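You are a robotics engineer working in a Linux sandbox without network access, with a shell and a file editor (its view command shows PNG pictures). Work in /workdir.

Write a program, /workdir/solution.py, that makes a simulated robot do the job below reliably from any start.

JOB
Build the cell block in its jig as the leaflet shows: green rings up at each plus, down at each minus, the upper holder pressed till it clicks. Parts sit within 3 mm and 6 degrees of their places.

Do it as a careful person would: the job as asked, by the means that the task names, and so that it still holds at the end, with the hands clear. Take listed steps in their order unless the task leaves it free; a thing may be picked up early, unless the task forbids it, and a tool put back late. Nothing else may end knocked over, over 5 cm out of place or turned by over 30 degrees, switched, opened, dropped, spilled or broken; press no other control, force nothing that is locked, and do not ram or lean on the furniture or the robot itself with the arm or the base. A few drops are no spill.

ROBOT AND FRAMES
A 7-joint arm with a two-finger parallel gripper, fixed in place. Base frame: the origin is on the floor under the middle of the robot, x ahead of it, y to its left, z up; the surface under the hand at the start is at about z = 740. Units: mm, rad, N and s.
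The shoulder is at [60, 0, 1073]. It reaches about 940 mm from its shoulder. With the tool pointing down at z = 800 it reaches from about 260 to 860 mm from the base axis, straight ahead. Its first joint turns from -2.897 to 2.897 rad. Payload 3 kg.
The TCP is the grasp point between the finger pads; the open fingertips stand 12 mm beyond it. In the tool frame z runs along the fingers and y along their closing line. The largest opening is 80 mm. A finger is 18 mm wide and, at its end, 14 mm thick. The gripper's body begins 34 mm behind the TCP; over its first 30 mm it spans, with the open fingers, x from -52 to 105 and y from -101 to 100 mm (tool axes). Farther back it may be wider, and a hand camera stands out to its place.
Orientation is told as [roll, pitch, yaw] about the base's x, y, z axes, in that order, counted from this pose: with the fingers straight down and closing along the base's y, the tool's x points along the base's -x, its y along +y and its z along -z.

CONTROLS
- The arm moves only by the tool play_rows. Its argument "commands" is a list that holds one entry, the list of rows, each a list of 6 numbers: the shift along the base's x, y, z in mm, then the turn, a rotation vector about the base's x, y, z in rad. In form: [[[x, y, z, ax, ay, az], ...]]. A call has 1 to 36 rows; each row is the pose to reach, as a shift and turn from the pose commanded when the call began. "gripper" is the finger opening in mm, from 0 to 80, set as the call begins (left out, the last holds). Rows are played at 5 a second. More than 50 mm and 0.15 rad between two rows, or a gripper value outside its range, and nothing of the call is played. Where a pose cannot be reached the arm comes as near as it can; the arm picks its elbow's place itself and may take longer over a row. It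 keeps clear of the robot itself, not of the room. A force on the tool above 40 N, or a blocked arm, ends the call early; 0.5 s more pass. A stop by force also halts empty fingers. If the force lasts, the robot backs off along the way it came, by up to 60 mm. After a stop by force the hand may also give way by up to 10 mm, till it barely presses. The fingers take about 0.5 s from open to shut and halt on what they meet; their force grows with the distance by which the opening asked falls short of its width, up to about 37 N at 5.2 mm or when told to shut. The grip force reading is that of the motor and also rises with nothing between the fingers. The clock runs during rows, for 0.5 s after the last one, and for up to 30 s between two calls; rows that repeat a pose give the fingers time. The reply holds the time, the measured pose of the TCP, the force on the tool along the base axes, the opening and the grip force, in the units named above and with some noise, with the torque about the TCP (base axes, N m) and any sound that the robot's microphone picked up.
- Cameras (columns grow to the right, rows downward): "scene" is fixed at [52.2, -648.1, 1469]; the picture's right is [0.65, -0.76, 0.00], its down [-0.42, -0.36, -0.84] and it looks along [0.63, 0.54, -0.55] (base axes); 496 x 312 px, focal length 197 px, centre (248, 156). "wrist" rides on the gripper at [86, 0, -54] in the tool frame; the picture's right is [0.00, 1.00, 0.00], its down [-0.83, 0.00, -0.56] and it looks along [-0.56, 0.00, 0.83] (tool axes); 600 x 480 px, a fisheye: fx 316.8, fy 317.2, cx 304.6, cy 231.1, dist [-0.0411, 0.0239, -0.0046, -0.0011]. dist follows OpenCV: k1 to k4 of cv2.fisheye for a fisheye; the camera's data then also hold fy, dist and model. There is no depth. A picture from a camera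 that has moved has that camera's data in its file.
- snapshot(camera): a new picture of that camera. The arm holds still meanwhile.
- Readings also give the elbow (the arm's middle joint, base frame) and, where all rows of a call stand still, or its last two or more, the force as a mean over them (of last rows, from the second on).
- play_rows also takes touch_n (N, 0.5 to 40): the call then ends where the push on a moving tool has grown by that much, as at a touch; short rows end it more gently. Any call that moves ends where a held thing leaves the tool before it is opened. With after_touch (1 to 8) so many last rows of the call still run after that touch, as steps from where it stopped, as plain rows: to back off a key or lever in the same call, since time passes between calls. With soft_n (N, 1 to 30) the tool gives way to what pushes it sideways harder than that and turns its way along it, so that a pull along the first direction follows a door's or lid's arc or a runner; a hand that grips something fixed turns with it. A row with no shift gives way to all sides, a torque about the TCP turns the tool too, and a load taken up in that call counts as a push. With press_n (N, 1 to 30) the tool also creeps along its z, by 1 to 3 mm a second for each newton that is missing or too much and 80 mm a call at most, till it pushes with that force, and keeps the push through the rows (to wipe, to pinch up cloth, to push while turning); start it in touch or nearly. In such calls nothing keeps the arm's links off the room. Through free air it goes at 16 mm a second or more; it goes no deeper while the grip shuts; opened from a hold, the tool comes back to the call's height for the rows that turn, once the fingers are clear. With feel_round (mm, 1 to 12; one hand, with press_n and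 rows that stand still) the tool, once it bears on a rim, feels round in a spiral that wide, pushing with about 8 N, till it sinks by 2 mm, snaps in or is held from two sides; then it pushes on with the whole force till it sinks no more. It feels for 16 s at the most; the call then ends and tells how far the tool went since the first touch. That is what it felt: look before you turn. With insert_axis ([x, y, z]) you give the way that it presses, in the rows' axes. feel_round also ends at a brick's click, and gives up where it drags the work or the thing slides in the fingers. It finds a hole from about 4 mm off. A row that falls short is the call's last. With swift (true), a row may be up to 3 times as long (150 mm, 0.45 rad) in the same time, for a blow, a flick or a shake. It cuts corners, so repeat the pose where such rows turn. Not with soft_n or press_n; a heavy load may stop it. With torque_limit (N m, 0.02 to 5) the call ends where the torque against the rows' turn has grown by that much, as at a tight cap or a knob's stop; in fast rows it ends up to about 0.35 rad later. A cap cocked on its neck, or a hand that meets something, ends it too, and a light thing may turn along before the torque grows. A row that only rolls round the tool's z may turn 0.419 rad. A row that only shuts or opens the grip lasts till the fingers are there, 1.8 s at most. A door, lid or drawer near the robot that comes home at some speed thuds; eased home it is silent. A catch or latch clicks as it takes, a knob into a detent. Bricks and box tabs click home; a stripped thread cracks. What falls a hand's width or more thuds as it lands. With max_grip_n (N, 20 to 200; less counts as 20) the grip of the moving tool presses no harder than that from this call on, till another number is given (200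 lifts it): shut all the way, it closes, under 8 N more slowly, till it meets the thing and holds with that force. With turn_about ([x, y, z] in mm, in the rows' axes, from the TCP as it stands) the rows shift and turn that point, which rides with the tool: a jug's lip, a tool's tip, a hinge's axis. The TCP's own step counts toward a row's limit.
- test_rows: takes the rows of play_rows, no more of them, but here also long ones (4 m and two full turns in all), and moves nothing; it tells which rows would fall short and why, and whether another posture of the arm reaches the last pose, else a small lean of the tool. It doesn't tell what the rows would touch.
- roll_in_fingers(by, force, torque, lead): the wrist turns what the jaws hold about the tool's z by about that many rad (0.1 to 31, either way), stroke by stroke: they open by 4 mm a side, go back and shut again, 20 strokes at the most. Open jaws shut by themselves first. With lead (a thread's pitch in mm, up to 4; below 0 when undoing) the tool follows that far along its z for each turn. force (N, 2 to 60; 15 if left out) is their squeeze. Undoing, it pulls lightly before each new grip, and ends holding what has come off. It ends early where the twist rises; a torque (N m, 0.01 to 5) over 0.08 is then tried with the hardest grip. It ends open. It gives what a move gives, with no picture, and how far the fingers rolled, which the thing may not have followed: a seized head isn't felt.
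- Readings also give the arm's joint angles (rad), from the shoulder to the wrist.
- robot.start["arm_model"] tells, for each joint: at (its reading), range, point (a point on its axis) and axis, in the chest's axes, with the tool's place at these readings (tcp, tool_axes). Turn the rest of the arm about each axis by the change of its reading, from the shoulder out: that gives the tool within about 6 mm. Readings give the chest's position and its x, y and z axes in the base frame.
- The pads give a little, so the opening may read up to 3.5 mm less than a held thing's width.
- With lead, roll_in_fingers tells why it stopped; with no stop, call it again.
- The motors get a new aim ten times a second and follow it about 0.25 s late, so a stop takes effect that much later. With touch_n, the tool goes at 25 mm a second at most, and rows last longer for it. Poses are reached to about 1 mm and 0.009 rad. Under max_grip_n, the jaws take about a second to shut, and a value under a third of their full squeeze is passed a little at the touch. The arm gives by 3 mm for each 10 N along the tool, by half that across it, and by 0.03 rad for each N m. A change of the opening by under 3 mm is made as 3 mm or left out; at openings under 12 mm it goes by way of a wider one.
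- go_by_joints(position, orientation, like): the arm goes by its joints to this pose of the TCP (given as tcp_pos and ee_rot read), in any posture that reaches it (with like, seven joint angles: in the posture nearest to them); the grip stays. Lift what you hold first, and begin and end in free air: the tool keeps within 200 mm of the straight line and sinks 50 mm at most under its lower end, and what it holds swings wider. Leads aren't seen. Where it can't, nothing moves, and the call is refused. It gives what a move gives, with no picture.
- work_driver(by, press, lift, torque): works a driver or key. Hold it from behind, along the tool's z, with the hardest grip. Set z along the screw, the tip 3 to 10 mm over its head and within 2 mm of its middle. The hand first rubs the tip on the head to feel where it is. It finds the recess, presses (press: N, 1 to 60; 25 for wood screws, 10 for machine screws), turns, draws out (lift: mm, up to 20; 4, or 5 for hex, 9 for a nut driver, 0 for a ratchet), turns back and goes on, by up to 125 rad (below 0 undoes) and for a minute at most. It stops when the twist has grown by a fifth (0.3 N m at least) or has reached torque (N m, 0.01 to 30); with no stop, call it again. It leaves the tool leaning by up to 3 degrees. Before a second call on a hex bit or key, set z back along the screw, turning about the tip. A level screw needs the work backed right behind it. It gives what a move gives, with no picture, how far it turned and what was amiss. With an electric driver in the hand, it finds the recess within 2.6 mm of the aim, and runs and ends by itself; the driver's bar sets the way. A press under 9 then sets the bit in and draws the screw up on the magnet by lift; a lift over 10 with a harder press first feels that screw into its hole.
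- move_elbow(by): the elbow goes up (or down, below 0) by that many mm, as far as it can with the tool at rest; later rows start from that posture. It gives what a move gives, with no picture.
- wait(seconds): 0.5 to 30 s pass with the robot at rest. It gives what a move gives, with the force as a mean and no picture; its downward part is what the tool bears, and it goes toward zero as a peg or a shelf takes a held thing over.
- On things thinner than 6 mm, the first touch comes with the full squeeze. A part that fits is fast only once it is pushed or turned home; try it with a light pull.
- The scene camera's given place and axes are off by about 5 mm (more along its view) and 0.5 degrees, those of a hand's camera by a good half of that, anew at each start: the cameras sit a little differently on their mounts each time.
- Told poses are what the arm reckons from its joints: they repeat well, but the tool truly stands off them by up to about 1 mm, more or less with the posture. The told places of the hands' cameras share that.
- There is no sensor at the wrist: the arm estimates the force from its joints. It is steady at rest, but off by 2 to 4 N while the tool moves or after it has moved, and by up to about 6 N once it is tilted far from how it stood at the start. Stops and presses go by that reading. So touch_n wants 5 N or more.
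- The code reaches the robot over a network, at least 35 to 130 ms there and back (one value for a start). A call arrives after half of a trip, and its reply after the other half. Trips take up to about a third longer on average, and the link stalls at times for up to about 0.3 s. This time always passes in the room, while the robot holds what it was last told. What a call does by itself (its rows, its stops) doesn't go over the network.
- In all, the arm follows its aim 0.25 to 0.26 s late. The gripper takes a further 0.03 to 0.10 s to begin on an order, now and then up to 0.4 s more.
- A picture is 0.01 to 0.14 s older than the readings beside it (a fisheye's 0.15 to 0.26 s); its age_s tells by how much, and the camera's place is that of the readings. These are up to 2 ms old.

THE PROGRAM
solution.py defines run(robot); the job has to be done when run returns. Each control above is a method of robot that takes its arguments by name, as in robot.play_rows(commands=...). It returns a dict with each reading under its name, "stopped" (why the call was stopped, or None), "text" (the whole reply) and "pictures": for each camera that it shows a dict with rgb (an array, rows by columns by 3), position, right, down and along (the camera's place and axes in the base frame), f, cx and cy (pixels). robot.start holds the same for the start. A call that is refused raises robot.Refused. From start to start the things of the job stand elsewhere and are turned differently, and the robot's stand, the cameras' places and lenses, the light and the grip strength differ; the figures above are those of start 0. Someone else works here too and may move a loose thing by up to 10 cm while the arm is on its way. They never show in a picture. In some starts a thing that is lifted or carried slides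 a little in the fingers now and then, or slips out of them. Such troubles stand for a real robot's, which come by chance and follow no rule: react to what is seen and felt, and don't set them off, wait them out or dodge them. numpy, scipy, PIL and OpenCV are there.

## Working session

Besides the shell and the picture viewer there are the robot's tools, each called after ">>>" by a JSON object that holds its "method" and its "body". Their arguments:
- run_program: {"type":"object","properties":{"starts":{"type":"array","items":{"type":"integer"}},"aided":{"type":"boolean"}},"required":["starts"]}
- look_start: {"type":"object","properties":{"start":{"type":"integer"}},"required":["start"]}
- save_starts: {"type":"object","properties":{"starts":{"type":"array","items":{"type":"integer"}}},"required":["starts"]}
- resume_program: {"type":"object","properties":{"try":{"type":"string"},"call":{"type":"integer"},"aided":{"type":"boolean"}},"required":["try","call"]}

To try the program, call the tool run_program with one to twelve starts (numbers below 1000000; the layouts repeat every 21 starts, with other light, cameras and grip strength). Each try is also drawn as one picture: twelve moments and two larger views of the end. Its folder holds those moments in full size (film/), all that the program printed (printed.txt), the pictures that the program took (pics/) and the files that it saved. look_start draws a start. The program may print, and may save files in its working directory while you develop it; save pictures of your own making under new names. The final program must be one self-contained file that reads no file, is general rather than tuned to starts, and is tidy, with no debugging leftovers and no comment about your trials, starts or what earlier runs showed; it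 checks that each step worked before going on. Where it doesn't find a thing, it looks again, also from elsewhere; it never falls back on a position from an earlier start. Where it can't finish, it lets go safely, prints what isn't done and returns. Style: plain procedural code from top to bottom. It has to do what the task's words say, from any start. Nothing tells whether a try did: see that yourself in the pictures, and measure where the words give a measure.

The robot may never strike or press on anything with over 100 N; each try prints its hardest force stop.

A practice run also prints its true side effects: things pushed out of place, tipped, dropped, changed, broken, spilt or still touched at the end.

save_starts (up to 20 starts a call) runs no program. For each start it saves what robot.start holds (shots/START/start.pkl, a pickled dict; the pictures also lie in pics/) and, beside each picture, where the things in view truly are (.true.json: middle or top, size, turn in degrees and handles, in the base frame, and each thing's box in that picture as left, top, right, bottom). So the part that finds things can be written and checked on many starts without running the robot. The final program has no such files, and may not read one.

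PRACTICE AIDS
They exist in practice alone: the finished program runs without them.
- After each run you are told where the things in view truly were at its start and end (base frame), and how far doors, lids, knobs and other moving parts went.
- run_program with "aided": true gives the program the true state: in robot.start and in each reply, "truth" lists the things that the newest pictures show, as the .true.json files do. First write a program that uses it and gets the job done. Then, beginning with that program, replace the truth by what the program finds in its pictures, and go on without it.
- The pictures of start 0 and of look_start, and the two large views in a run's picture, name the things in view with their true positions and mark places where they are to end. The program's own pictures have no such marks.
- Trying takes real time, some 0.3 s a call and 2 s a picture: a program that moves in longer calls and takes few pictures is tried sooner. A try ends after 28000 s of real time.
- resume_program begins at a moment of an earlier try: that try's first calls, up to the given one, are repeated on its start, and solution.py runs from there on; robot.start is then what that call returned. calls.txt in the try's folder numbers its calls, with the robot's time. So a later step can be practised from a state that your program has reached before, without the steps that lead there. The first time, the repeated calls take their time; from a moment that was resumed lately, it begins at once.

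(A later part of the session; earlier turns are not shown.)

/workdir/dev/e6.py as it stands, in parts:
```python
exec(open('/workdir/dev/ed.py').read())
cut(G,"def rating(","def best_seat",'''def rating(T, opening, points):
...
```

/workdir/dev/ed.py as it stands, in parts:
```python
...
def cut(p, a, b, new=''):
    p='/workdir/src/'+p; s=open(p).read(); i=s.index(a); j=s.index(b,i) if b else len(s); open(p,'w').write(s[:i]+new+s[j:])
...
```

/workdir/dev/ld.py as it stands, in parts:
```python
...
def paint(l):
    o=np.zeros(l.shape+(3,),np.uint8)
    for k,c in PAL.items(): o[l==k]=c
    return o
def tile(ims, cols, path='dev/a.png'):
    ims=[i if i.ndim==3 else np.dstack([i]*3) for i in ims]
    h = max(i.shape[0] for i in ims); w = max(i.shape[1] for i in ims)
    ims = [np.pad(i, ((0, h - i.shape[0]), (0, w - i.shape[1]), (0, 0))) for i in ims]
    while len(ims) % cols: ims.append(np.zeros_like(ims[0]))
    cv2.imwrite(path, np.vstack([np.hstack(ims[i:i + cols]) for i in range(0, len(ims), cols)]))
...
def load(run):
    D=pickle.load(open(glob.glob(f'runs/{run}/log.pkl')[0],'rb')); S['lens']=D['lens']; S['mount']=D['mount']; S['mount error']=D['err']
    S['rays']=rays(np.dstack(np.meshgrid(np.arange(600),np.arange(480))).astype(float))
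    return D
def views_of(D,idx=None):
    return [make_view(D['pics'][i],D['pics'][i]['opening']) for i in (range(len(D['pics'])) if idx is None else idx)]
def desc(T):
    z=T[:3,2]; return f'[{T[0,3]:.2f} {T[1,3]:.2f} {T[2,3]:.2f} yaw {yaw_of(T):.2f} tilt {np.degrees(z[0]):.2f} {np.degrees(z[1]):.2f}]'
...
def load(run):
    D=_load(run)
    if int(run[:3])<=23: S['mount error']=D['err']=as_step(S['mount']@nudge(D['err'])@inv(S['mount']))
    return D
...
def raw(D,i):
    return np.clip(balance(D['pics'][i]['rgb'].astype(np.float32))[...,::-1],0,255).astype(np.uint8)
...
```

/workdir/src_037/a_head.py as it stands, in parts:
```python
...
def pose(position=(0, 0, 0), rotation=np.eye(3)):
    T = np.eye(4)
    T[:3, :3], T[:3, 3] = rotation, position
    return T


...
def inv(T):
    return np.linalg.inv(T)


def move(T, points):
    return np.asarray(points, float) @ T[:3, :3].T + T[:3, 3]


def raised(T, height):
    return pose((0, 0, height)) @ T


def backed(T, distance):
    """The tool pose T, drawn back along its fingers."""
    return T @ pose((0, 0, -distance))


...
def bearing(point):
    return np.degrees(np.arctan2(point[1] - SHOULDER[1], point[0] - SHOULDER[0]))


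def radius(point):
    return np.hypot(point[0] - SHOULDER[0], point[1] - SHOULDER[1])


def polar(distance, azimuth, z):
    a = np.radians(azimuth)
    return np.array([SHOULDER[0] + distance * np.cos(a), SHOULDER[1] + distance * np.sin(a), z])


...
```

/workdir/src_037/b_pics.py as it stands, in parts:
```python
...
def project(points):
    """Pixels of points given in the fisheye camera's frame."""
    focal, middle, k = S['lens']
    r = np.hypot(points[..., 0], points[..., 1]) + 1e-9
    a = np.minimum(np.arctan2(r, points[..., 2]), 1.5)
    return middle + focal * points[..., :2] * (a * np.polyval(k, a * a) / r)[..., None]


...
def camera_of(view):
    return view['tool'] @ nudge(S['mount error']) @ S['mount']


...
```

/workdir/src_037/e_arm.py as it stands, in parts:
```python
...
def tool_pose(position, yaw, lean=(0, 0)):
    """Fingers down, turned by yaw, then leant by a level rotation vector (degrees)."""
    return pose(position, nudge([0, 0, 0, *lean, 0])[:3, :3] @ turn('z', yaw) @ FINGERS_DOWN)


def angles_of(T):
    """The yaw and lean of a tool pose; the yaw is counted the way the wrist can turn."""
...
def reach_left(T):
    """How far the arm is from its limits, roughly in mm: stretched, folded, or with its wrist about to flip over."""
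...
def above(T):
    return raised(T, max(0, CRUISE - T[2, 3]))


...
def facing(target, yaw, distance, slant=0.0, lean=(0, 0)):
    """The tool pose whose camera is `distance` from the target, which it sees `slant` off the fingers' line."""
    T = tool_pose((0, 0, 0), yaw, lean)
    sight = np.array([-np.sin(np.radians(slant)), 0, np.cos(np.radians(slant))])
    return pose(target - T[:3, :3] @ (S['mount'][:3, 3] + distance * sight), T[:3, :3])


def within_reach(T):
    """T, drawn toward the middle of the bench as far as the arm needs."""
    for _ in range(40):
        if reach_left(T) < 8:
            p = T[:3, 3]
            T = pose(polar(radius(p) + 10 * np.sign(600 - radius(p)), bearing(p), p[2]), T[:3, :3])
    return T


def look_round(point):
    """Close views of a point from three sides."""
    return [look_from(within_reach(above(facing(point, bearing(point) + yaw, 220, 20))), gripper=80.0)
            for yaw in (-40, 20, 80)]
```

```bash
cd /workdir && cat src/i_job.py; cat dev/mk.py dev/main.py dev/drop.py dev/ld.py dev/ed.py
```

```text
# ---------------------------------------------------------------- the job

def leaflet_steps(signs):
    """What is built in, in order: a name, the kind of part, what it goes on, its poses there, and a cell's sign."""
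    steps = [('lower holder', 'lower holder', 'jig', [flat(0, 0, 1.8, yaw) for yaw in (0, 180)], 1)]
    for sign, mark in ((1, 'plus'), (-1, 'minus')):
        steps += [(f'{mark} cell in the {row} row, column {column + 1}', 'cell', 'lower holder',
                   [flat(COLUMNS[column], v, 36.9, yaw) @ pose(rotation=turn('x', 90 - 90 * sign))
                    for yaw in range(0, 360, 15)], sign)
                  for row, v in (('far', 17.5), ('near', -17.5)) for column in range(6) if signs[column] == sign]
    steps += [('board', 'board', 'lower holder', [flat(0, 0, 2, yaw) for yaw in (0, 180)], 1),
              ('upper holder', 'upper holder', 'lower holder', [flat(0, 0, 62.6, yaw) for yaw in (0, 180)], 1)]
    return steps + [(f'nickel plate {k + 1}', 'plate', 'upper holder', [flat(u, 0, 11.7, yaw) for yaw in (0, 180)], 1)
                    for k, u in enumerate(POCKETS)]


def inspect_board(board):
    """Look at one face of the board from two sides, and measure its upper edge and its stand."""
    middle = move(board['pose'], (0, 0, 25))
    yaw = bearing(middle) + wrap(yaw_of(board['pose']) + 90 - bearing(middle), 180)
    views = [look_from(within_reach(facing(middle, yaw + side, 230, 35))) for side in (-30, 30)]
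    locate(board, views)
    S['stand']['pose'], _ = max((refit(thing('stand', board['pose'] @ pose((u, 0, -7.5))), views, reaches=(12, 6, 3, 2))
                                 for u in (0, -15, 15, -30, 30)), key=lambda result: result[1])
    T, _ = fit(board, views, [2, 2, 0.3, 1.5, 0, 1], nearby(board), (5, 3, 2))
    debug('inspect', as_step(inv(board['pose']) @ T), as_step(inv(T) @ S['stand']['pose']))
    board['pose'] = levelled(T @ pose((0, 0, 60)), TABLE + 7.5)


def choose_part(kind, seats, sign):
    """A loose part for these seats and the grasp for it. The farthest part that will do goes first."""
    parts = sorted(known(kind, placed=False), key=lambda item: -radius(item['pose'][:3, 3]))
    if not parts:
        raise Trouble(f'no {kind} was found')
    for item in parts:
        if end_up(item) == sign:
            if kind == 'board':
                inspect_board(item)
            hold = choose_grasp(item, seats, grasps(item))
            if hold is not None:
                return item, hold
    # A cell that stands the other way up is turned over only if it is not needed as it is.
    spare = [item for item in parts if end_up(item) != -sign
             or sum(end_up(other) == -sign for other in known(kind)) > PARTS[kind] / 2]
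    if not spare:
        raise Trouble(f'no {kind} for this place was found')
    item = min(spare, key=lambda item: (-sign * end_up(item), radius(item['pose'][:3, 3])))
    if kind != 'board':
        bring_nearer(item, sign)
        return None, None
    hold = choose_grasp(item, on_the_mat(item, 1) if end_up(item) else across_the_block(), grasps(item, roughly=True))
    if not end_up(item) and (hold is None or abs(item['pose'][2, 1]) < 0.975):
        drag_into_the_open(item)
    return item, hold


def clicked():
    return bool(S['heard'] & {'snap', 'click'})


def press_home(holder):
    """Press on the upper holder with the shut fingers, keeping it in the middle of the block, till it clicks.

    If it does not, its pose is left as it was seen, so that it can be taken off again.
    """
    glide(raised(S['aim'], 25))
    seen, share = refit(thing(holder['kind'], raised(holder['pose'], 4)), [look()], 2.0, 3.0)
    debug('resting', seen[:3, 3] - holder['pose'][:3, 3], round(share, 2))
    if share < 0.4:
        raise Trouble('the upper holder does not sit on the cells')
    if seen[2, 3] > holder['pose'][2, 3] + 8.5:
        holder['pose'] = seen
        return
    middle = tool_pose(move(holder['pose'], (0, 0, 23.7)), angles_of(S['aim'])[0])
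    T = pose((seen - holder['pose'])[:3, 3] * (1, 1, 0)) @ middle
    fingers(0)
    glide(raised(T, 10), pace=8, touch_n=12)
    settle(raised(T, 10), 0.4)
    rest = S['reading']['contact_force'][2]
    for height in range(3, -14, -2):
        stopped = follow([raised(T, height)] * 3)
        push = S['reading']['contact_force'][2] - rest
        debug('press', height, (S['tool'] - middle)[:3, 3], S['reading']['contact_force'])
        if stopped or clicked() or push > 30:
            break
        if push > 3:
            T = pose((middle - S['tool'])[:3, 3] * (0.7, 0.7, 0)) @ T
    for pace in (2, 5):
        if not clicked():
            glide(raised(T, 10))
            push_down(raised(T, -20), 38, pace)
            debug('hard press', (S['tool'] - middle)[:3, 3], S['reading']['contact_force'])
    glide(raised(middle, 15), pace=8)
    if not clicked():
        holder['pose'] = seen


def sits(item, views):
    """Whether the views show a thing where it belongs. If so, it counts as built in."""
    T, share = refit(item, [over_the_block(item, view) for view in views], rise=2.0)
    off = T[:3, 3] - item['pose'][:3, 3]
    debug('placed', off, as_step(inv(item['pose']) @ T)[3:], round(share, 2))
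    if share > 0.4 and np.linalg.norm(off[:2]) < 3 and abs(off[2]) < 4:
        item['placed'] = True
        if item['kind'].endswith('holder'):
            yaw = yaw_of(S['jig']['pose'])
            item['pose'] = flat(*T[:2, 3], item['pose'][2, 3], yaw + wrap(yaw_of(T) - yaw, 180))
    return 'placed' in item


def inspect_block(holder):
    """Look straight down on the block, and measure where it stands."""
    middle = np.r_[holder['pose'][:2, 3], TABLE + 82]
    yaw = bearing(middle) + 30 + wrap(yaw_of(holder['pose']) - bearing(middle) - 30, 180)
    view = look_from(facing(middle, yaw, 170, 25), gripper=80.0)
    measure_base(holder, view)
    S['jig']['pose'], _ = refit(S['jig'], [view], 1.0, 0.3, (5, 3, 2), may_turn=False)
    return view


def confirm(item, base):
    """Check by sight, if need be from several sides, that a thing sits where it was put."""
    glide(raised(S['aim'], 25))
    views, middle, seat = [look()], item['pose'][:3, 3], inv(base['pose']) @ item['pose']
    if sits(item, views):
        return
    views += [inspect_block(base)] + look_round(middle)
    item['pose'] = base['pose'] @ seat
    if not sits(item, views):
        raise Trouble(f"the {item['kind']} does not sit in its place")


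def build_in(kind, base_kind, seats, sign):
    base = known(base_kind, placed=True)[0]
    straighten_arm()
    if kind in ('upper holder', 'plate'):
        inspect_block(base)
    for _ in range(2):
        item, hold = choose_part(kind, [base['pose'] @ seat for seat in seats], sign)
        if hold is not None:
            break
    else:
        raise Trouble(f'the {kind} cannot be gripped')
    debug('PART', kind, item['pose'][:3, 3], angles_of(tool_on(item, hold)), inv(hold['grip'])[:3, 3])
    for _ in range(3):
        pick(item, hold)
        lift()
        if kind == 'board' and not end_up(item):
            take_by_its_faces(item)
        if kind == 'board' and not hold['drop']:
            regrip_board(item)
        S['heard'] = set()
        insert(item, base, seats)
        let_go()
        if kind == 'upper holder' and not clicked():
            press_home(item)
        if kind != 'upper holder' or clicked():
            return confirm(item, base)
        print('The upper holder has not clicked; it is taken off and set on again.')
    raise Trouble('the upper holder does not click')


def clear_hand():
    """After a step went wrong: put down what is still held, and raise the hand."""
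    item = S['held']
    if item is not None and S['reading']['opening'] > max(0.2, item['hold']['width'] - 4):
        try:
            glide(above(S['aim']), pace=12)
            item['pose'] = S['aim'] @ item['grip']
            land(item, on_the_mat(item, end_up(item)))
        except Trouble:
            if S['held'] is not None:
                push_down(raised(S['aim'], TABLE - S['aim'][2, 3]), 8, 5)
    S['held'] = None
    fingers(min(80, max(S['reading']['opening'] + 8, 14)))
    follow(leg(S['aim'], above(S['aim']), 12))
    follow(leg(S['aim'], tool_pose(polar(560, bearing(S['aim'][:3, 3]), 980), angles_of(S['aim'])[0]), 25))


def prepare(robot):
    """Find the jig, calibrate on it and survey the bench; returns the steps to do."""
    S.update(robot=robot, held=None, heard=set(), tried=[], surveys=-1)
    note(robot.start)
    S['aim'] = S['tool']
    learn_camera(robot.start['pictures']['wrist'], S['tool'])
    jig = S['jig'] = find_jig(make_view(robot.start['pictures']['wrist'], robot.start['opening']))
    straighten_arm()
    steps = leaflet_steps(read_marks(jig, calibrate(jig)))
    jig['placed'], S['things'] = True, [jig]
    take_stock()
    return steps


def look_in_seat(kind, base_kind, seats, sign):
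    """Look for a missing part in its seat, and tell whether it sits there. If it rests higher, it counts as loose."""
    item = thing(kind, known(base_kind, placed=True)[0]['pose'] @ seats[0])
    S['things'] = [other for other in S['things']
                   if 'placed' in other or np.linalg.norm(other['pose'][:3, 3] - item['pose'][:3, 3]) > 10]
    if not missing(kind):
        return False
    views = look_round(item['pose'][:3, 3])
    if kind != 'upper holder' and sits(item, views):
        S['things'].append(item)
        return True
    T, share = max((refit(thing(kind, raised(item['pose'], height)), views, rise=3.0, may_tilt=True)
                    for height in (3, 8, 13)), key=lambda result: result[1])
    debug('in seat', as_step(inv(item['pose']) @ T), share)
    if share > 0.5:
        S['things'].append(thing(kind, T))
    return False


def do_step(name, kind, *where):
    """Do one step; after a mishap, take stock anew and try again."""
    for attempt in range(9):
        try:
            if attempt:
                clear_hand()
                take_stock()
                if look_in_seat(kind, *where):
                    return
                for cell in known('cell', placed=False):
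                    if over_the_jig(cell['pose'][:3, 3], (90, 40)):
                        move_aside(cell, on_the_mat(cell, end_up(cell)))
                debug(checkpoint('stock'))
            debug('STEP', name)
            return build_in(kind, *where)
        except (Trouble, S['robot'].Refused) as trouble:
            print(f'{name}: {trouble}')
    raise Trouble(f'gave up on the {name}')


def run(robot):
    steps = [('whole block',)]
    try:
        steps = prepare(robot)
        while steps:
            debug(checkpoint(steps=steps))
            do_step(*steps[0])
            steps.pop(0)
        print('The cell block is built.')
    except (Trouble, robot.Refused) as trouble:
        print(f'Stopped: {trouble}. Not done:', '; '.join(step[0] for step in steps))
    try:
        clear_hand()
    except (Trouble, robot.Refused) as trouble:
        print(f'The hand could not be cleared: {trouble}')
import sys,glob,base64,zlib
"""mk.py main.py [run call]"""
s=''.join(open(f).read() for f in sorted(glob.glob('/workdir/src/*.py')))+open('/workdir/dev/hook.py').read()
if len(sys.argv)>2:
    d=open(glob.glob(f'/workdir/runs/{sys.argv[2]}/state_{sys.argv[3]}.pkl')[0],'rb').read()
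    s+=f'RESUME=({sys.argv[3]},{base64.b64encode(d)!r})\n'
    s+=f'OLD={int(sys.argv[2][:3])<=23}\n'
open('/workdir/solution.py','w').write(s+open(sys.argv[1]).read())
_run, _prepare = run, prepare
def prepare(robot):
    if RESUME:
        restore(robot); S.setdefault('heard',set()); S.setdefault('tried',[]); return S['steps']
    return _prepare(Proxy(robot))
def run(robot):
    import sys, io
    out=sys.stdout; log=open('full.txt','w')
    class Tee:
        def write(s,t):
            log.write(t); log.flush()
        def flush(s): pass
    sys.stdout=Tee()
    try: _run(robot); debug('END', S['reading']['t'])
    finally:
        sys.stdout=out; dump()
        lines=open('full.txt').read().split('\n')
        print('\n'.join(l[:150] for l in lines if l and not l.startswith(('[','chest','stopped in')))[-500:])
# dev only: lets go of things on purpose, to practise the recovery
_follow, _lift = follow, lift
DROP={'armed':False,'n':0,'kinds':set(),'rng':None}
def lift():
    it=S['held']
    if it is not None:
        if DROP['rng'] is None: DROP['rng']=np.random.default_rng(int(abs(S['mount error'][0])*1e6)+SEED)
        p=P_CELL if it['kind']=='cell' else 0.0 if it['kind'] in DROP['kinds'] else P_PLATE if it['kind']=='plate' else P_OTHER
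        DROP['armed']=DROP['rng'].random()<p
    _lift()
def follow(path, **o):
    if DROP['armed'] and S['held'] is not None and len(path)>11:
        DROP['armed']=False; it=S['held']; DROP['kinds'].add(it['kind'])
        k=int(DROP['rng'].integers(3,9)) if DROP['rng'].random()<0.8 else 1
        _follow(path[:k],**o); debug('FORCED DROP',it['kind'],S['tool'][:3,3])
        S['held']=None; _follow(path[k:k+4],gripper=float(min(80,max(it['hold']['width']+8,14))))
        raise Trouble(f"the {it['kind']} was dropped on purpose")
    return _follow(path, **o)
import glob, pickle, sys, os
os.chdir('/workdir')
for f in sorted(glob.glob('/workdir/src/*.py')): exec(compile(open(f).read(), f, 'exec'), globals())
PAL={MAT:(60,110,60),PURPLE:(200,0,200),BLUE:(255,80,0),ORANGE:(0,140,255),YELLOW:(0,255,255),RED:(0,0,255),BLACK:(0,0,0),GREY:(200,200,200),PCB:(0,255,0),RING:(200,255,150),HIDDEN:(90,60,60)}
def paint(l):
    o=np.zeros(l.shape+(3,),np.uint8)
    for k,c in PAL.items(): o[l==k]=c
    return o
def tile(ims, cols, path='dev/a.png'):
    ims=[i if i.ndim==3 else np.dstack([i]*3) for i in ims]
    h = max(i.shape[0] for i in ims); w = max(i.shape[1] for i in ims)
    ims = [np.pad(i, ((0, h - i.shape[0]), (0, w - i.shape[1]), (0, 0))) for i in ims]
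    while len(ims) % cols: ims.append(np.zeros_like(ims[0]))
    cv2.imwrite(path, np.vstack([np.hstack(ims[i:i + cols]) for i in range(0, len(ims), cols)]))
import time, json
def startpic(s):
    d=pickle.load(open(f'shots/{s}/start.pkl','rb'))
    return d
def toolof(r): return pose(r['tcp_pos'], Rotation.from_euler('xyz', r['ee_rot']).as_matrix() @ FINGERS_DOWN)
def begin(s):
    d=startpic(s); learn_camera(d['pictures']['wrist'], toolof(d)); return d
TRUTH=pickle.load(open('dev/truth.pkl','rb'))
def overlay(view,items,others=(),sc=3,pad=15,g=.8,reach=2,crop=None):
    O=[outline(view,it,list(items)+list(others)) for it in items]
    uv=np.vstack([o[1] for o in O])
    if not len(uv): return np.zeros((5,5,3),np.uint8)
    x0,y0=np.maximum(uv.min(0)-pad,0).astype(int); x1,y1=np.minimum(uv.max(0)+pad,[600,480]).astype(int)
    if crop: x0,y0,x1,y1=crop
    im=(255*np.clip(view['rgb'][y0:y1,x0:x1,::-1]/255.,0,1)**g).astype(np.uint8)
    im=cv2.resize(im,None,fx=sc,fy=sc,interpolation=cv2.INTER_CUBIC)
    for P,px,n,c in O:
        if not len(P): continue
        out,ok=find_edges(view,px,n,c,reach)
        for (u,v),o,k in zip(px,out,ok):
            cv2.circle(im,(int(((u-x0+.5)*sc-.5)*16),int(((v-y0+.5)*sc-.5)*16)),16,(0,0,255) if k and abs(o)<.6 else (0,255,255) if k else (255,255,0),-1,cv2.LINE_AA,4)
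    return im
np.set_printoptions(precision=2,suppress=True,linewidth=170)
def survey_of(s,run='008'):
    begin(s); L,T=pickle.load(open(f'runs/{run}_start{s}/views.pkl','rb'))
    return [make_view(p,p.get('opening',80)) for t,p in L],T
def load(run):
    D=pickle.load(open(glob.glob(f'runs/{run}/log.pkl')[0],'rb')); S['lens']=D['lens']; S['mount']=D['mount']; S['mount error']=D['err']
    S['rays']=rays(np.dstack(np.meshgrid(np.arange(600),np.arange(480))).astype(float))
    return D
def views_of(D,idx=None):
    return [make_view(D['pics'][i],D['pics'][i]['opening']) for i in (range(len(D['pics'])) if idx is None else idx)]
def desc(T):
    z=T[:3,2]; return f'[{T[0,3]:.2f} {T[1,3]:.2f} {T[2,3]:.2f} yaw {yaw_of(T):.2f} tilt {np.degrees(z[0]):.2f} {np.degrees(z[1]):.2f}]'
def debug(*a): print(*a)
_load=load
def load(run):
    D=_load(run)
    if int(run[:3])<=23: S['mount error']=D['err']=as_step(S['mount']@nudge(D['err'])@inv(S['mount']))
    return D
def recal(D,spread=(0.1,0.05,0.1,.7,.7,.7)):
    V=views_of(D,range(1,6)); j=[t for t in D['things'] if t['kind']=='jig'][0]
    S['mount error']=np.r_[camera_shift(V),0,0,0]
    return fit(thing('jig',flat(*j['pose'][:2,3],748.2,yaw_of(j['pose']))),V,[8,8,.2,.15,.15,3],reaches=(8,5,3,2,2),mount_spread=np.array(spread))
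def raw(D,i):
    return np.clip(balance(D['pics'][i]['rgb'].astype(np.float32))[...,::-1],0,255).astype(np.uint8)
def closeup(D,idx,point,half=90,sc=2,n=1):
    V=views_of(D,idx); out=[]
    for v in best_views(V,np.array(point,float),n):
        u,w=project(move(inv(camera_of(v)),point)).astype(int); im=np.pad(np.clip(v['rgb'][...,::-1],0,255).astype(np.uint8),((half,half),(half,half),(0,0)))
        out.append(cv2.resize(im[w:w+2*half,u:u+2*half],None,fx=sc,fy=sc,interpolation=cv2.INTER_CUBIC))
    return out
def last(D,n=11): return range(len(D['pics'])-n,len(D['pics']))
def sub(p, a, b, count=1):
    p='/workdir/src/'+p; s=open(p).read(); assert a in s, (p,a); open(p,'w').write(s.replace(a,b,count))
def cut(p, a, b, new=''):
    p='/workdir/src/'+p; s=open(p).read(); i=s.index(a); j=s.index(b,i) if b else len(s); open(p,'w').write(s[:i]+new+s[j:])
A,B,C,Dd,Ee,F,G,H,I='a_head.py b_pics.py c_models.py d_fit.py e_arm.py f_find.py g_plan.py h_hand.py i_job.py'.split()
```

```bash
cd /workdir && cat dev/hook.py; grep -v '^\[' runs/037_start58/full.txt | tail -80 | cut -c1-220
```

```text
# ---- development hooks
import pickle, time, base64, zlib
LOG=[]; TR={}; CALLS=[0]; RESUME=None; OLD=False
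_make_view=make_view
def make_view(picture, opening):
    v=_make_view(picture, opening); q=dict(picture); q['opening']=opening; q['call']=CALLS[0]
    q['things']=pickle.loads(pickle.dumps(S.get('things',[]))); q.pop('truth',None); LOG.append(q); v['n']=len(LOG)-1
    return v
def debug(*a):
    if a[0] is not None: print(f'[{CALLS[0]} p{len(LOG)-1}]',*a)
class Proxy:
    def __init__(s,r): s.r=r
    def __getattr__(s,k):
        f=getattr(s.r,k)
        if k not in ('play_rows','snapshot','wait','go_by_joints','move_elbow','test_rows'): return f
        def g(**kw):
            r=f(**kw); CALLS[0]+=1
            for t in r.get('truth',[]): TR[(t['name'],tuple(t['centre']))]=t
            S['truth']=r.get('truth',S.get('truth'))
            snd={q:r[q] for q in r if 'sound' in q or 'heard' in q}
            if (r.get('stopped') and 'as much as was asked' not in r['stopped']) or any(snd.values()) or 'click' in r['text'] or 'thud' in r['text']: debug('>>',str(r['stopped'])[:60],snd,r['tcp_pos'])
            return r
        return g
def dump(**more):
    pickle.dump(dict(pics=LOG,truth=list(TR.values()),mount=S['mount'],lens=S['lens'],err=S['mount error'],things=S.get('things'),**more),open('log.pkl','wb'))
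def checkpoint(tag='',steps=None):
    if steps is not None: S['steps']=steps
    open(f'state_{CALLS[0]}.pkl','wb').write(zlib.compress(pickle.dumps({k:v for k,v in S.items() if k not in('robot','rays','clouds','survey')}|{'survey':[dict(v,rgb=None) for v in S['survey']]}))); debug('CHECKPOINT',tag)
def restore(robot):
    S.update(pickle.loads(zlib.decompress(base64.b64decode(RESUME[1])))); CALLS[0]=RESUME[0]
    if OLD: S['mount error']=as_step(S['mount']@nudge(S['mount error'])@inv(S['mount']))
    S['robot']=Proxy(robot); S['rays']=rays(np.dstack(np.meshgrid(np.arange(600),np.arange(480))).astype(float))
np.set_printoptions(precision=2,suppress=True,linewidth=170)
def desc(T):
    z=T[:3,2]; return f'[{T[0,3]:.2f} {T[1,3]:.2f} {T[2,3]:.2f} yaw {yaw_of(T):.2f} tilt {np.degrees(z[0]):.2f} {np.degrees(z[1]):.2f}]'
lower holder: the lower holder was dropped on purpose
lower holder: the fingers missed the lower holder
plus cell in the near row, column 3: the cell was dropped on purpose
minus cell in the far row, column 2: the cell was dropped on purpose
minus cell in the near row, column 4: the cell was dropped on purpose
minus cell in the near row, column 4: the cell was dropped on purpose
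minus cell in the near row, column 4: the cell was dropped on purpose
board: the board was dropped on purpose
nickel plate 2: the plate is not where it was
nickel plate 2: the plate is not where it was
nickel plate 2: the plate is not where it was
nickel plate 2: the plate is not where it was
nickel plate 2: the plate is not where it was
nickel plate 2: the plate is not where it was
nickel plate 2: the plate is not where it was
nickel plate 2: the plate is not where it was
nickel plate 2: the plate is not where it was
Stopped: gave up on the nickel plate 2. Not done: nickel plate 2; nickel plate 3
```

```bash
cd /workdir && grep -n 'nickel plate 1' runs/037_start58/full.txt | head; awk '/STEP nickel plate 1/{f=1} f' runs/037_start58/full.txt | head -70 | cut -c1-200
```

```text
328:[828 p205] STEP nickel plate 1
[828 p205] STEP nickel plate 1
[830 p206] base [0.46 0.15 0.9  0.   0.   0.08] 0.99
[830 p206] PART plate [ 651.16 -398.75  740.04] [15.54  0.    0.  ] [-0.  0. 15.]
[832 p207] locate plate [0.52 0.18 0.69] 0.9
[834 p208] locate plate [ 0.33 -0.08 -0.79] 0.96
[834 p208] locate plate [-0.24  0.01  0.29] 0.94
[838 p208] pick plate [-0.04 -0.69  0.24 -0.    0.17  0.03] width 1.0 33.3
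[841 p209] grip [ 0.19  0.18  0.   -0.11 -0.11  0.08] [1.0, 0.94, 0.88, 0.88, 0.88, -0.12, -0.12, 0.88, 0.88, 0.88, 0.88]
[841 p209] base [ 0.    0.05  1.04  0.    0.   -0.08] 1.0
[843 p209] settled [ 0.06 -0.15  0.21 -0.11 -0.16 -0.09] [-1.4, -0.5, 1.3]
[844 p209] down [-0.14  0.05  0.01 -0.11 -0.11 -0.09] [-2.3, -0.3, 4.2]
[848 p210] placed [0.56 1.83 0.38] [0.   0.   0.08] 0.94
[848 p210] CHECKPOINT 
[848 p210] STEP nickel plate 2
[850 p211] base [-0.31 -0.04  0.75  0.    0.    0.03] 0.99
[850 p211] nearer plate [ 912.33 -195.57  739.44] [174.69  -3.43 -36.84] [0. 0. 0.] [471.83 436.34 740.  ]
[852 p212] locate plate [0. 0. 0.] 0.0
nickel plate 2: the plate is not where it was
[858 p212] straight [-0.288, -0.197, 0.044, 2.433, 0.014, 0.904, -0.009] [ 0.68 -0.26  0.2 ]
[876 p221] CHECKPOINT stock
[876 p221] STEP nickel plate 2
[878 p222] base [ 0.16 -0.24  0.81  0.    0.    0.01] 0.98
[878 p222] nearer plate [ 911.7  -195.4   740.56] [174.75  -3.39 -36.84] [0. 0. 0.] [484.93 364.74 740.  ]
[880 p223] locate plate [0. 0. 0.] 0.0
nickel plate 2: the plate is not where it was
[886 p223] straight [-0.278, -0.199, 0.033, 2.435, 0.007, 0.901, -0.005] [-0.01 -0.2   0.1 ]
[904 p232] CHECKPOINT stock
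[904 p232] STEP nickel plate 2
[906 p233] base [ 0.16  0.1   0.61  0.    0.   -0.  ] 0.99
[906 p233] nearer plate [ 911.66 -195.49  740.03] [174.84  -3.33 -36.85] [0. 0. 0.] [485.01 364.64 740.  ]
[908 p234] locate plate [0. 0. 0.] 0.0
nickel plate 2: the plate is not where it was
[914 p234] straight [-0.281, -0.201, 0.035, 2.436, 0.01, 0.901, -0.012] [-0.17 -0.25  0.2 ]
[932 p243] CHECKPOINT stock
[932 p243] STEP nickel plate 2
[934 p244] base [-0.24  0.14  0.7   0.    0.   -0.01] 1.0
[934 p244] nearer plate [ 912.23 -195.4   739.61] [174.8   -3.35 -36.85] [0. 0. 0.] [484.76 364.94 740.  ]
[936 p245] locate plate [0. 0. 0.] 0.0
nickel plate 2: the plate is not where it was
[942 p245] straight [-0.288, -0.199, 0.042, 2.436, 0.014, 0.902, -0.012] [ 0.19 -0.21 -0.1 ]
[960 p254] CHECKPOINT stock
[960 p254] STEP nickel plate 2
[962 p255] base [ 0.17 -0.16  0.53  0.    0.    0.04] 0.98
[962 p255] nearer plate [ 911.69 -195.57  740.43] [174.9   -3.29 -36.85] [0. 0. 0.] [484.98 364.69 740.  ]
[964 p256] locate plate [0. 0. 0.] 0.0
nickel plate 2: the plate is not where it was
[970 p256] straight [-0.29, -0.199, 0.044, 2.436, 0.012, 0.899, -0.01] [ 0.16  0.06 -0.7 ]
[988 p265] CHECKPOINT stock
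[988 p265] STEP nickel plate 2
[990 p266] base [-0.13  0.07  0.91  0.    0.   -0.06] 0.99
[990 p266] nearer plate [ 912.32 -195.42  739.77] [174.75  -3.38 -36.84] [0. 0. 0.] [484.82 364.87 740.  ]
[992 p267] locate plate [0. 0. 0.] 0.0
nickel plate 2: the plate is not where it was
[998 p267] straight [-0.293, -0.197, 0.047, 2.435, 0.012, 0.902, -0.009] [-0.12 -0.37 -0.5 ]
[1016 p276] CHECKPOINT stock
[1016 p276] STEP nickel plate 2
[1018 p277] base [0.03 0.03 0.79 0.   0.   0.02] 0.99
[1018 p277] nearer plate [ 911.68 -195.71  740.21] [174.79  -3.36 -36.85] [0. 0. 0.] [484.87 364.81 740.  ]
[1020 p278] locate plate [0. 0. 0.] 0.0
nickel plate 2: the plate is not where it was
[1026 p278] straight [-0.288, -0.197, 0.042, 2.431, 0.009, 0.906, -0.009] [-0.05 -0.77  0.3 ]
[1044 p287] CHECKPOINT stock
[1044 p287] STEP nickel plate 2
[1046 p288] base [ 0.01 -0.07  0.79  0.    0.    0.01] 0.99
[1046 p288] nearer plate [ 911.2  -195.43  740.97] [174.78  -3.36 -36.85] [0. 0. 0.] [484.81 364.87 740.  ]
[1048 p289] locate plate [0. 0. 0.] 0.0
nickel plate 2: the plate is not where it was
[1054 p289] straight [-0.288, -0.199, 0.042, 2.436, 0.012, 0.901, -0.007] [ 0.03 -0.07  0.1 ]
[1072 p298] CHECKPOINT stock
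[1072 p298] STEP nickel plate 2
```

```bash
cd /workdir && cat > dev/t80.py <<'E'
exec(open('dev/ld.py').read())
D=load('037_start58')
for i in (212,223):
    p=D['pics'][i]; v=views_of(D,[i])[0]
    print(desc(v['tool']), angles_of(v['tool']), project(move(inv(camera_of(v)),[912,-195.5,740])), reach_left(v['tool']))
tile([raw(D,212), paint(views_of(D,[212])[0]['label'])],2)
E
python dev/t80.py
```

```text
[646.38 -144.69 793.49 yaw -5.20 tilt 34.36 -3.43] [174.7   -3.68 -36.88] [342.21 -59.59] -162.02461455758433
[645.39 -144.31 794.11 yaw -5.08 tilt 34.24 -3.19] [174.87  -3.42 -36.72] [343.93 -60.38] -160.11361543830972
```

View /workdir/dev/a.png

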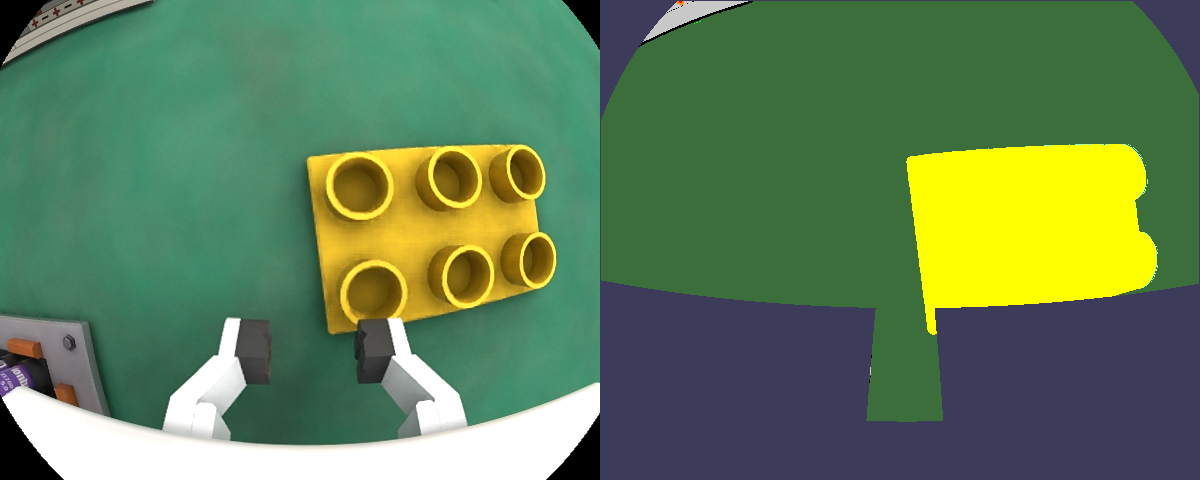

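```bash
cd /workdir && cat > dev/t80.py <<'E'
exec(open('dev/ld.py').read())
D=load('037_start58')
T=facing(np.array([912,-195.5,758]),174.7,150,8,(-3.4,-36.85))
print(desc(T))
p=T[:3,3]
for s in range(-100,60,10): print(s, round(reach_left(pose(polar(radius(p)+s,bearing(p),p[2]),T[:3,:3])),1), end='; ')
print()
for s in range(0,120,10): print(s, round(reach_left(raised(T,s)),1), end='; ')
G=tool_pose((912,-195.5,758),174.7,(-3.4,-36.85))
print(reach_left(G), reach_left(backed(G,45)), reach_left(above(backed(G,45))))
E
python dev/t80.py; cat dev/t75.py | head -60
```

```text
[802.39 -184.55 794.62 yaw -5.31 tilt 34.34 -3.17]
-100 -156.1; -90 -150.0; -80 -143.8; -70 -137.5; -60 -131.1; -50 -124.5; -40 -117.8; -30 -111.0; -20 -104.0; -10 -96.8; 0 -89.4; 10 -81.8; 20 -71.3; 30 -56.1; 40 -40.6; 50 -24.7; 
0 -89.4; 10 -86.3; 20 -82.9; 30 -79.5; 40 -75.8; 50 -72.1; 60 -68.1; 70 -64.1; 80 -59.9; 90 -55.5; 100 -51.1; 110 -46.5; 9.650728602320896 28.53911149389384 51.06293860348251
exec(open('dev/ld.py').read())
import zlib
def debug(*a): pass
def wrist_joints(T):
    z = T[:3, 2]
    flange = T[:3, 3] - 207 * z - SHOULDER
    forearm = unit(flange * (1,1,0))
    for _ in range(6):
        across = unit(forearm - (forearm @ z) * z)
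        wrist = flange - 88 * across
        d = np.linalg.norm(wrist)
        pitch = np.arcsin(wrist[2]/d) - np.arccos(min(1,(d*d + 392.8**2 - 326.6**2)/(2*392.8*d))) - np.radians(12.1)
        out = unit(wrist * (1,1,0))
        forearm = np.cos(pitch) * out + (0,0,np.sin(pitch))
    side=np.cross((0,0,1),out); under=np.cross(side,forearm)
    return np.r_[d,np.degrees([np.arctan2(z@side,z@under),np.arccos(forearm@z),np.arctan2(-across @ T[:3,1], -across @ T[:3,0])])]
if __name__=='__main__':
  print(wrist_joints(tool_pose((372.5,310.8,1037.5),0)),np.degrees([.002,.955,.782]))
  print(wrist_joints(tool_pose((579,459.5,760),0)),np.degrees([.459,.737,.464]))
  D=load('035_start54')
  for c,pos in ((504,(341,390)),(570,(586,403)),(643,(481,354)),(730,(481,354)),(779,(422,342))):
    S.update(pickle.loads(zlib.decompress(open(f'runs/035_start54/state_{c}.pkl','rb').read())))
    it=min(known('cell'),key=lambda t:np.linalg.norm(t['pose'][:2,3]-pos))
    if c==570: it['pose']=[T for T in on_the_mat(it,0) if -T[:2, 2] @ unit(T[:2, 3] - SHOULDER[:2]) > 0.3][0]; it['pose']=min(on_the_mat(it,0),key=lambda T:np.linalg.norm(T[:3,2]-(-.26,-.97,0)))
    seats=on_the_mat(it,-1); h=choose_grasp(it,seats,grasps(it,True)); T=tool_on(it,h); U=best_seat(h,seats,obstacles(seats[0][:3,3],it))[1]@inv(h['grip'])
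    print(c,T[:3,3],angles_of(T),'->',U[:3,3],angles_of(U))
    S['aim']=T; P=route(raised(U,40))+[U]
    for X in [T]+P[::4]+[U]: print('    ',X[:3,3].round(),angles_of(X).round(),wrist_joints(X).round(),round(reach_left(X)))
```

```bash
cd /workdir && python - <<'E'
exec(open('/workdir/dev/ed.py').read())
cut(Ee,'def within_reach','def look_round','''def within_reach(T):
    """T, shifted toward the robot or away from it as little as the arm needs."""
    p = T[:3, 3]
    shifted = [pose(polar(radius(p) + s, bearing(p), p[2]), T[:3, :3]) for s in sorted(range(-300, 301, 10), key=abs)]
    return max(shifted, key=lambda U: min(reach_left(U), 8))


''')
E
grep -v '^\[' runs/037_start64/full.txt | cut -c1-200; echo; grep -v '^\[' runs/037_start73/full.txt | cut -c1-200; echo; grep -n -E 'FORCED|>>|stray|nearer|drag|landed|STEP' runs/037_start64/full.txt | cut -c1-220 | head -80
```

```text
lower holder: the lower holder was dropped on purpose
plus cell in the near row, column 3: the cell slipped out of the fingers
minus cell in the far row, column 2: the cell was dropped on purpose
minus cell in the near row, column 2: the cell was dropped on purpose
minus cell in the near row, column 6: no cell was found
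minus cell in the near row, column 6: no cell was found
minus cell in the near row, column 6: no cell was found
minus cell in the near row, column 6: no cell was found
minus cell in the near row, column 6: no cell was found
minus cell in the near row, column 6: no cell was found
minus cell in the near row, column 6: no cell was found
minus cell in the near row, column 6: no cell was found
minus cell in the near row, column 6: no cell was found
Stopped: gave up on the minus cell in the near row, column 6. Not done: minus cell in the near row, column 6; board; upper holder; nickel plate 1; nickel plate 2; nickel plate 3

plus cell in the far row, column 1: the cell was dropped on purpose
plus cell in the far row, column 3: the cell was dropped on purpose
plus cell in the far row, column 5: the cell was dropped on purpose
plus cell in the near row, column 3: the cell was dropped on purpose
plus cell in the near row, column 5: no cell for this place was found
plus cell in the near row, column 5: the cell was dropped on purpose
minus cell in the far row, column 2: the cell was dropped on purpose
minus cell in the far row, column 4: the cell was dropped on purpose
minus cell in the near row, column 2: the cell was dropped on purpose
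minus cell in the near row, column 2: the cell is not where it was
minus cell in the near row, column 2: the cell is not where it was
minus cell in the near row, column 2: the cell is not where it was
minus cell in the near row, column 2: the cell is not where it was
minus cell in the near row, column 2: the cell is not where it was
minus cell in the near row, column 2: the cell is not where it was
minus cell in the near row, column 2: the cell is not where it was
minus cell in the near row, column 2: the cell was dropped on purpose
Stopped: gave up on the minus cell in the near row, column 2. Not done: minus cell in the near row, column 2; minus cell in the near row, column 4; minus cell in the near row, column 6; board; upper h

3:[28 p14] STEP lower holder
9:[41 p16] FORCED DROP lower holder [679.3  82.  919.8]
10:[42 p16] >> None {'heard': 'thud'} [593.4, 20.0, 919.9]
13:[63 p25] STEP lower holder
25:[87 p29] STEP plus cell in the far row, column 1
37:[109 p33] STEP plus cell in the far row, column 3
49:[133 p37] STEP plus cell in the far row, column 5
61:[158 p41] STEP plus cell in the near row, column 1
73:[179 p45] STEP plus cell in the near row, column 3
79:[187 p47] >> stopped in row 6: the held thing left the tool; the commande {} [581.3, 285.1, 826.6]
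82:[208 p56] STEP plus cell in the near row, column 3
94:[230 p60] STEP plus cell in the near row, column 5
95:[230 p60] nearer cell [ 929.96 -107.89  774.14] [ 92.01   7.38 -31.83] [ -0. -32.   0.] [485.21 364.41 775.2 ]
101:[246 p63] landed [-0.02 -0.1  -0.06 -0.22  0.29  0.08] [-1.0, 0.8, 3.2]
113:[269 p67] STEP minus cell in the far row, column 2
119:[280 p69] FORCED DROP cell [675.8 396.2 920.4]
121:[284 p69] >> None {'heard': 'thud, thud'} [549.5, 271.6, 980.5]
122:[308 p81] stray [680.21 388.01 765.  ] [676.43 378.22 780.77 yaw -32.76 tilt -0.00 0.00] [(np.float64(0.11), np.float64(0.56)), (np.float64(0.68), np.float64(0.0)), (np.float64(0.14), np.float64(0.33)), (np.float64(0
126:[314 p84] STEP minus cell in the far row, column 2
138:[339 p88] STEP minus cell in the far row, column 4
150:[361 p92] STEP minus cell in the far row, column 6
162:[386 p96] STEP minus cell in the near row, column 2
168:[395 p98] FORCED DROP cell [ 680.  -200.2  919.9]
169:[396 p98] >> None {'heard': 'thud'} [634.9, -54.3, 919.9]
171:[423 p110] stray [ 622.21 -123.99  765.  ] [627.47 -125.15 749.97 yaw -54.37 tilt 33.38 -46.57] [(np.float64(0.44), np.float64(0.0)), (np.float64(0.78), np.float64(1.0)), (np.float64(0.44), np.float64(0.0)), (np.floa
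172:[429 p113] stray [894.21 182.01 765.  ] [870.69 174.22 752.69 yaw -104.59 tilt -19.05 -54.04] [(np.float64(0.18), np.float64(0.11)), (np.float64(0.13), np.float64(0.0)), (np.float64(0.08), np.float64(0.56)), (np.floa
176:[435 p116] STEP minus cell in the near row, column 2
189:[460 p120] STEP minus cell in the near row, column 4
190:[460 p120] nearer cell [ 627.47 -125.15  749.97] [ 95.63 -36.82  -3.63] [  0.   0. -30.] [485.21 364.41 775.  ]
196:[479 p123] landed [ 0.21 -0.02  0.14  0.08 -0.42 -0.26] [-1.9, 0.2, 6.4]
208:[504 p127] STEP minus cell in the near row, column 6
213:[531 p139] STEP minus cell in the near row, column 6
218:[558 p151] STEP minus cell in the near row, column 6
223:[585 p163] STEP minus cell in the near row, column 6
225:[612 p175] stray [894.21 174.01 765.  ] [871.08 175.45 752.15 yaw -110.73 tilt -18.00 -54.40] [(np.float64(0.1), np.float64(0.22)), (np.float64(0.08), np.float64(0.0)), (np.float64(0.08), np.float64(0.56)), (np.float
229:[618 p178] STEP minus cell in the near row, column 6
234:[645 p190] STEP minus cell in the near row, column 6
239:[672 p202] STEP minus cell in the near row, column 6
241:[699 p214] stray [896.21 176.01 765.  ] [870.38 175.05 752.47 yaw -132.30 tilt -18.60 -54.19] [(np.float64(0.13), np.float64(0.33)), (np.float64(0.15), np.float64(0.0)), (np.float64(0.08), np.float64(0.56)), (np.floa
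245:[705 p217] STEP minus cell in the near row, column 6
250:[732 p229] STEP minus cell in the near row, column 6
```

```bash
cd /workdir && ls runs/037_start64 runs/037_start64/film | head -80; sed -n 73,84p runs/037_start64/full.txt | cut -c1-200; cat > dev/t81.py <<'E'
exec(open('dev/ld.py').read())
D=load('037_start64')
tile([cv2.resize(raw(D,i),None,fx=.66,fy=.66,interpolation=cv2.INTER_AREA) for i in range(46,57)],4)
E
python dev/t81.py
```

```text
runs/037_start64:
calls.txt
film
film.png
full.txt
log.pkl
pics
printed.txt
solution.py
state_109.pkl
state_133.pkl
state_158.pkl
state_179.pkl
state_208.pkl
state_230.pkl
state_269.pkl
state_28.pkl
state_314.pkl
state_339.pkl
state_361.pkl
state_386.pkl
state_435.pkl
state_460.pkl
state_504.pkl
state_531.pkl
state_558.pkl
state_585.pkl
state_618.pkl
state_63.pkl
state_645.pkl
state_672.pkl
state_705.pkl
state_732.pkl
state_87.pkl

runs/037_start64/film:
00_0s.png
01_49s.png
02_98s.png
03_180s.png
04_252s.png
05_353s.png
06_508s.png
07_705s.png
08_930s.png
09_1149s.png
10_1345s.png
11_1532s.png
[179 p45] STEP plus cell in the near row, column 3
[179 p45] PART cell [581.39 284.44 774.11] [60.  0.  0.] [ 0. -0. 27.]
[181 p46] locate cell [ 0.58  0.73 -0.1 ] 0.75
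[183 p47] locate cell [0.   0.01 0.23] 0.87
[183 p47] locate cell [-0.02 -0.04  0.06] 0.82
[186 p47] pick cell [ 0.36 -0.04  0.1  -0.29 -0.12  0.18] width 21.1 34.1
[187 p47] >> stopped in row 6: the held thing left the tool; the commande {} [581.3, 285.1, 826.6]
plus cell in the near row, column 3: the cell slipped out of the fingers
[208 p56] CHECKPOINT stock
[208 p56] STEP plus cell in the near row, column 3
[208 p56] PART cell [578.28 284.62 774.86] [45.  0.  0.] [-0. -0. 27.]
[210 p57] locate cell [ 0.83  0.33 -0.56] 0.71
```

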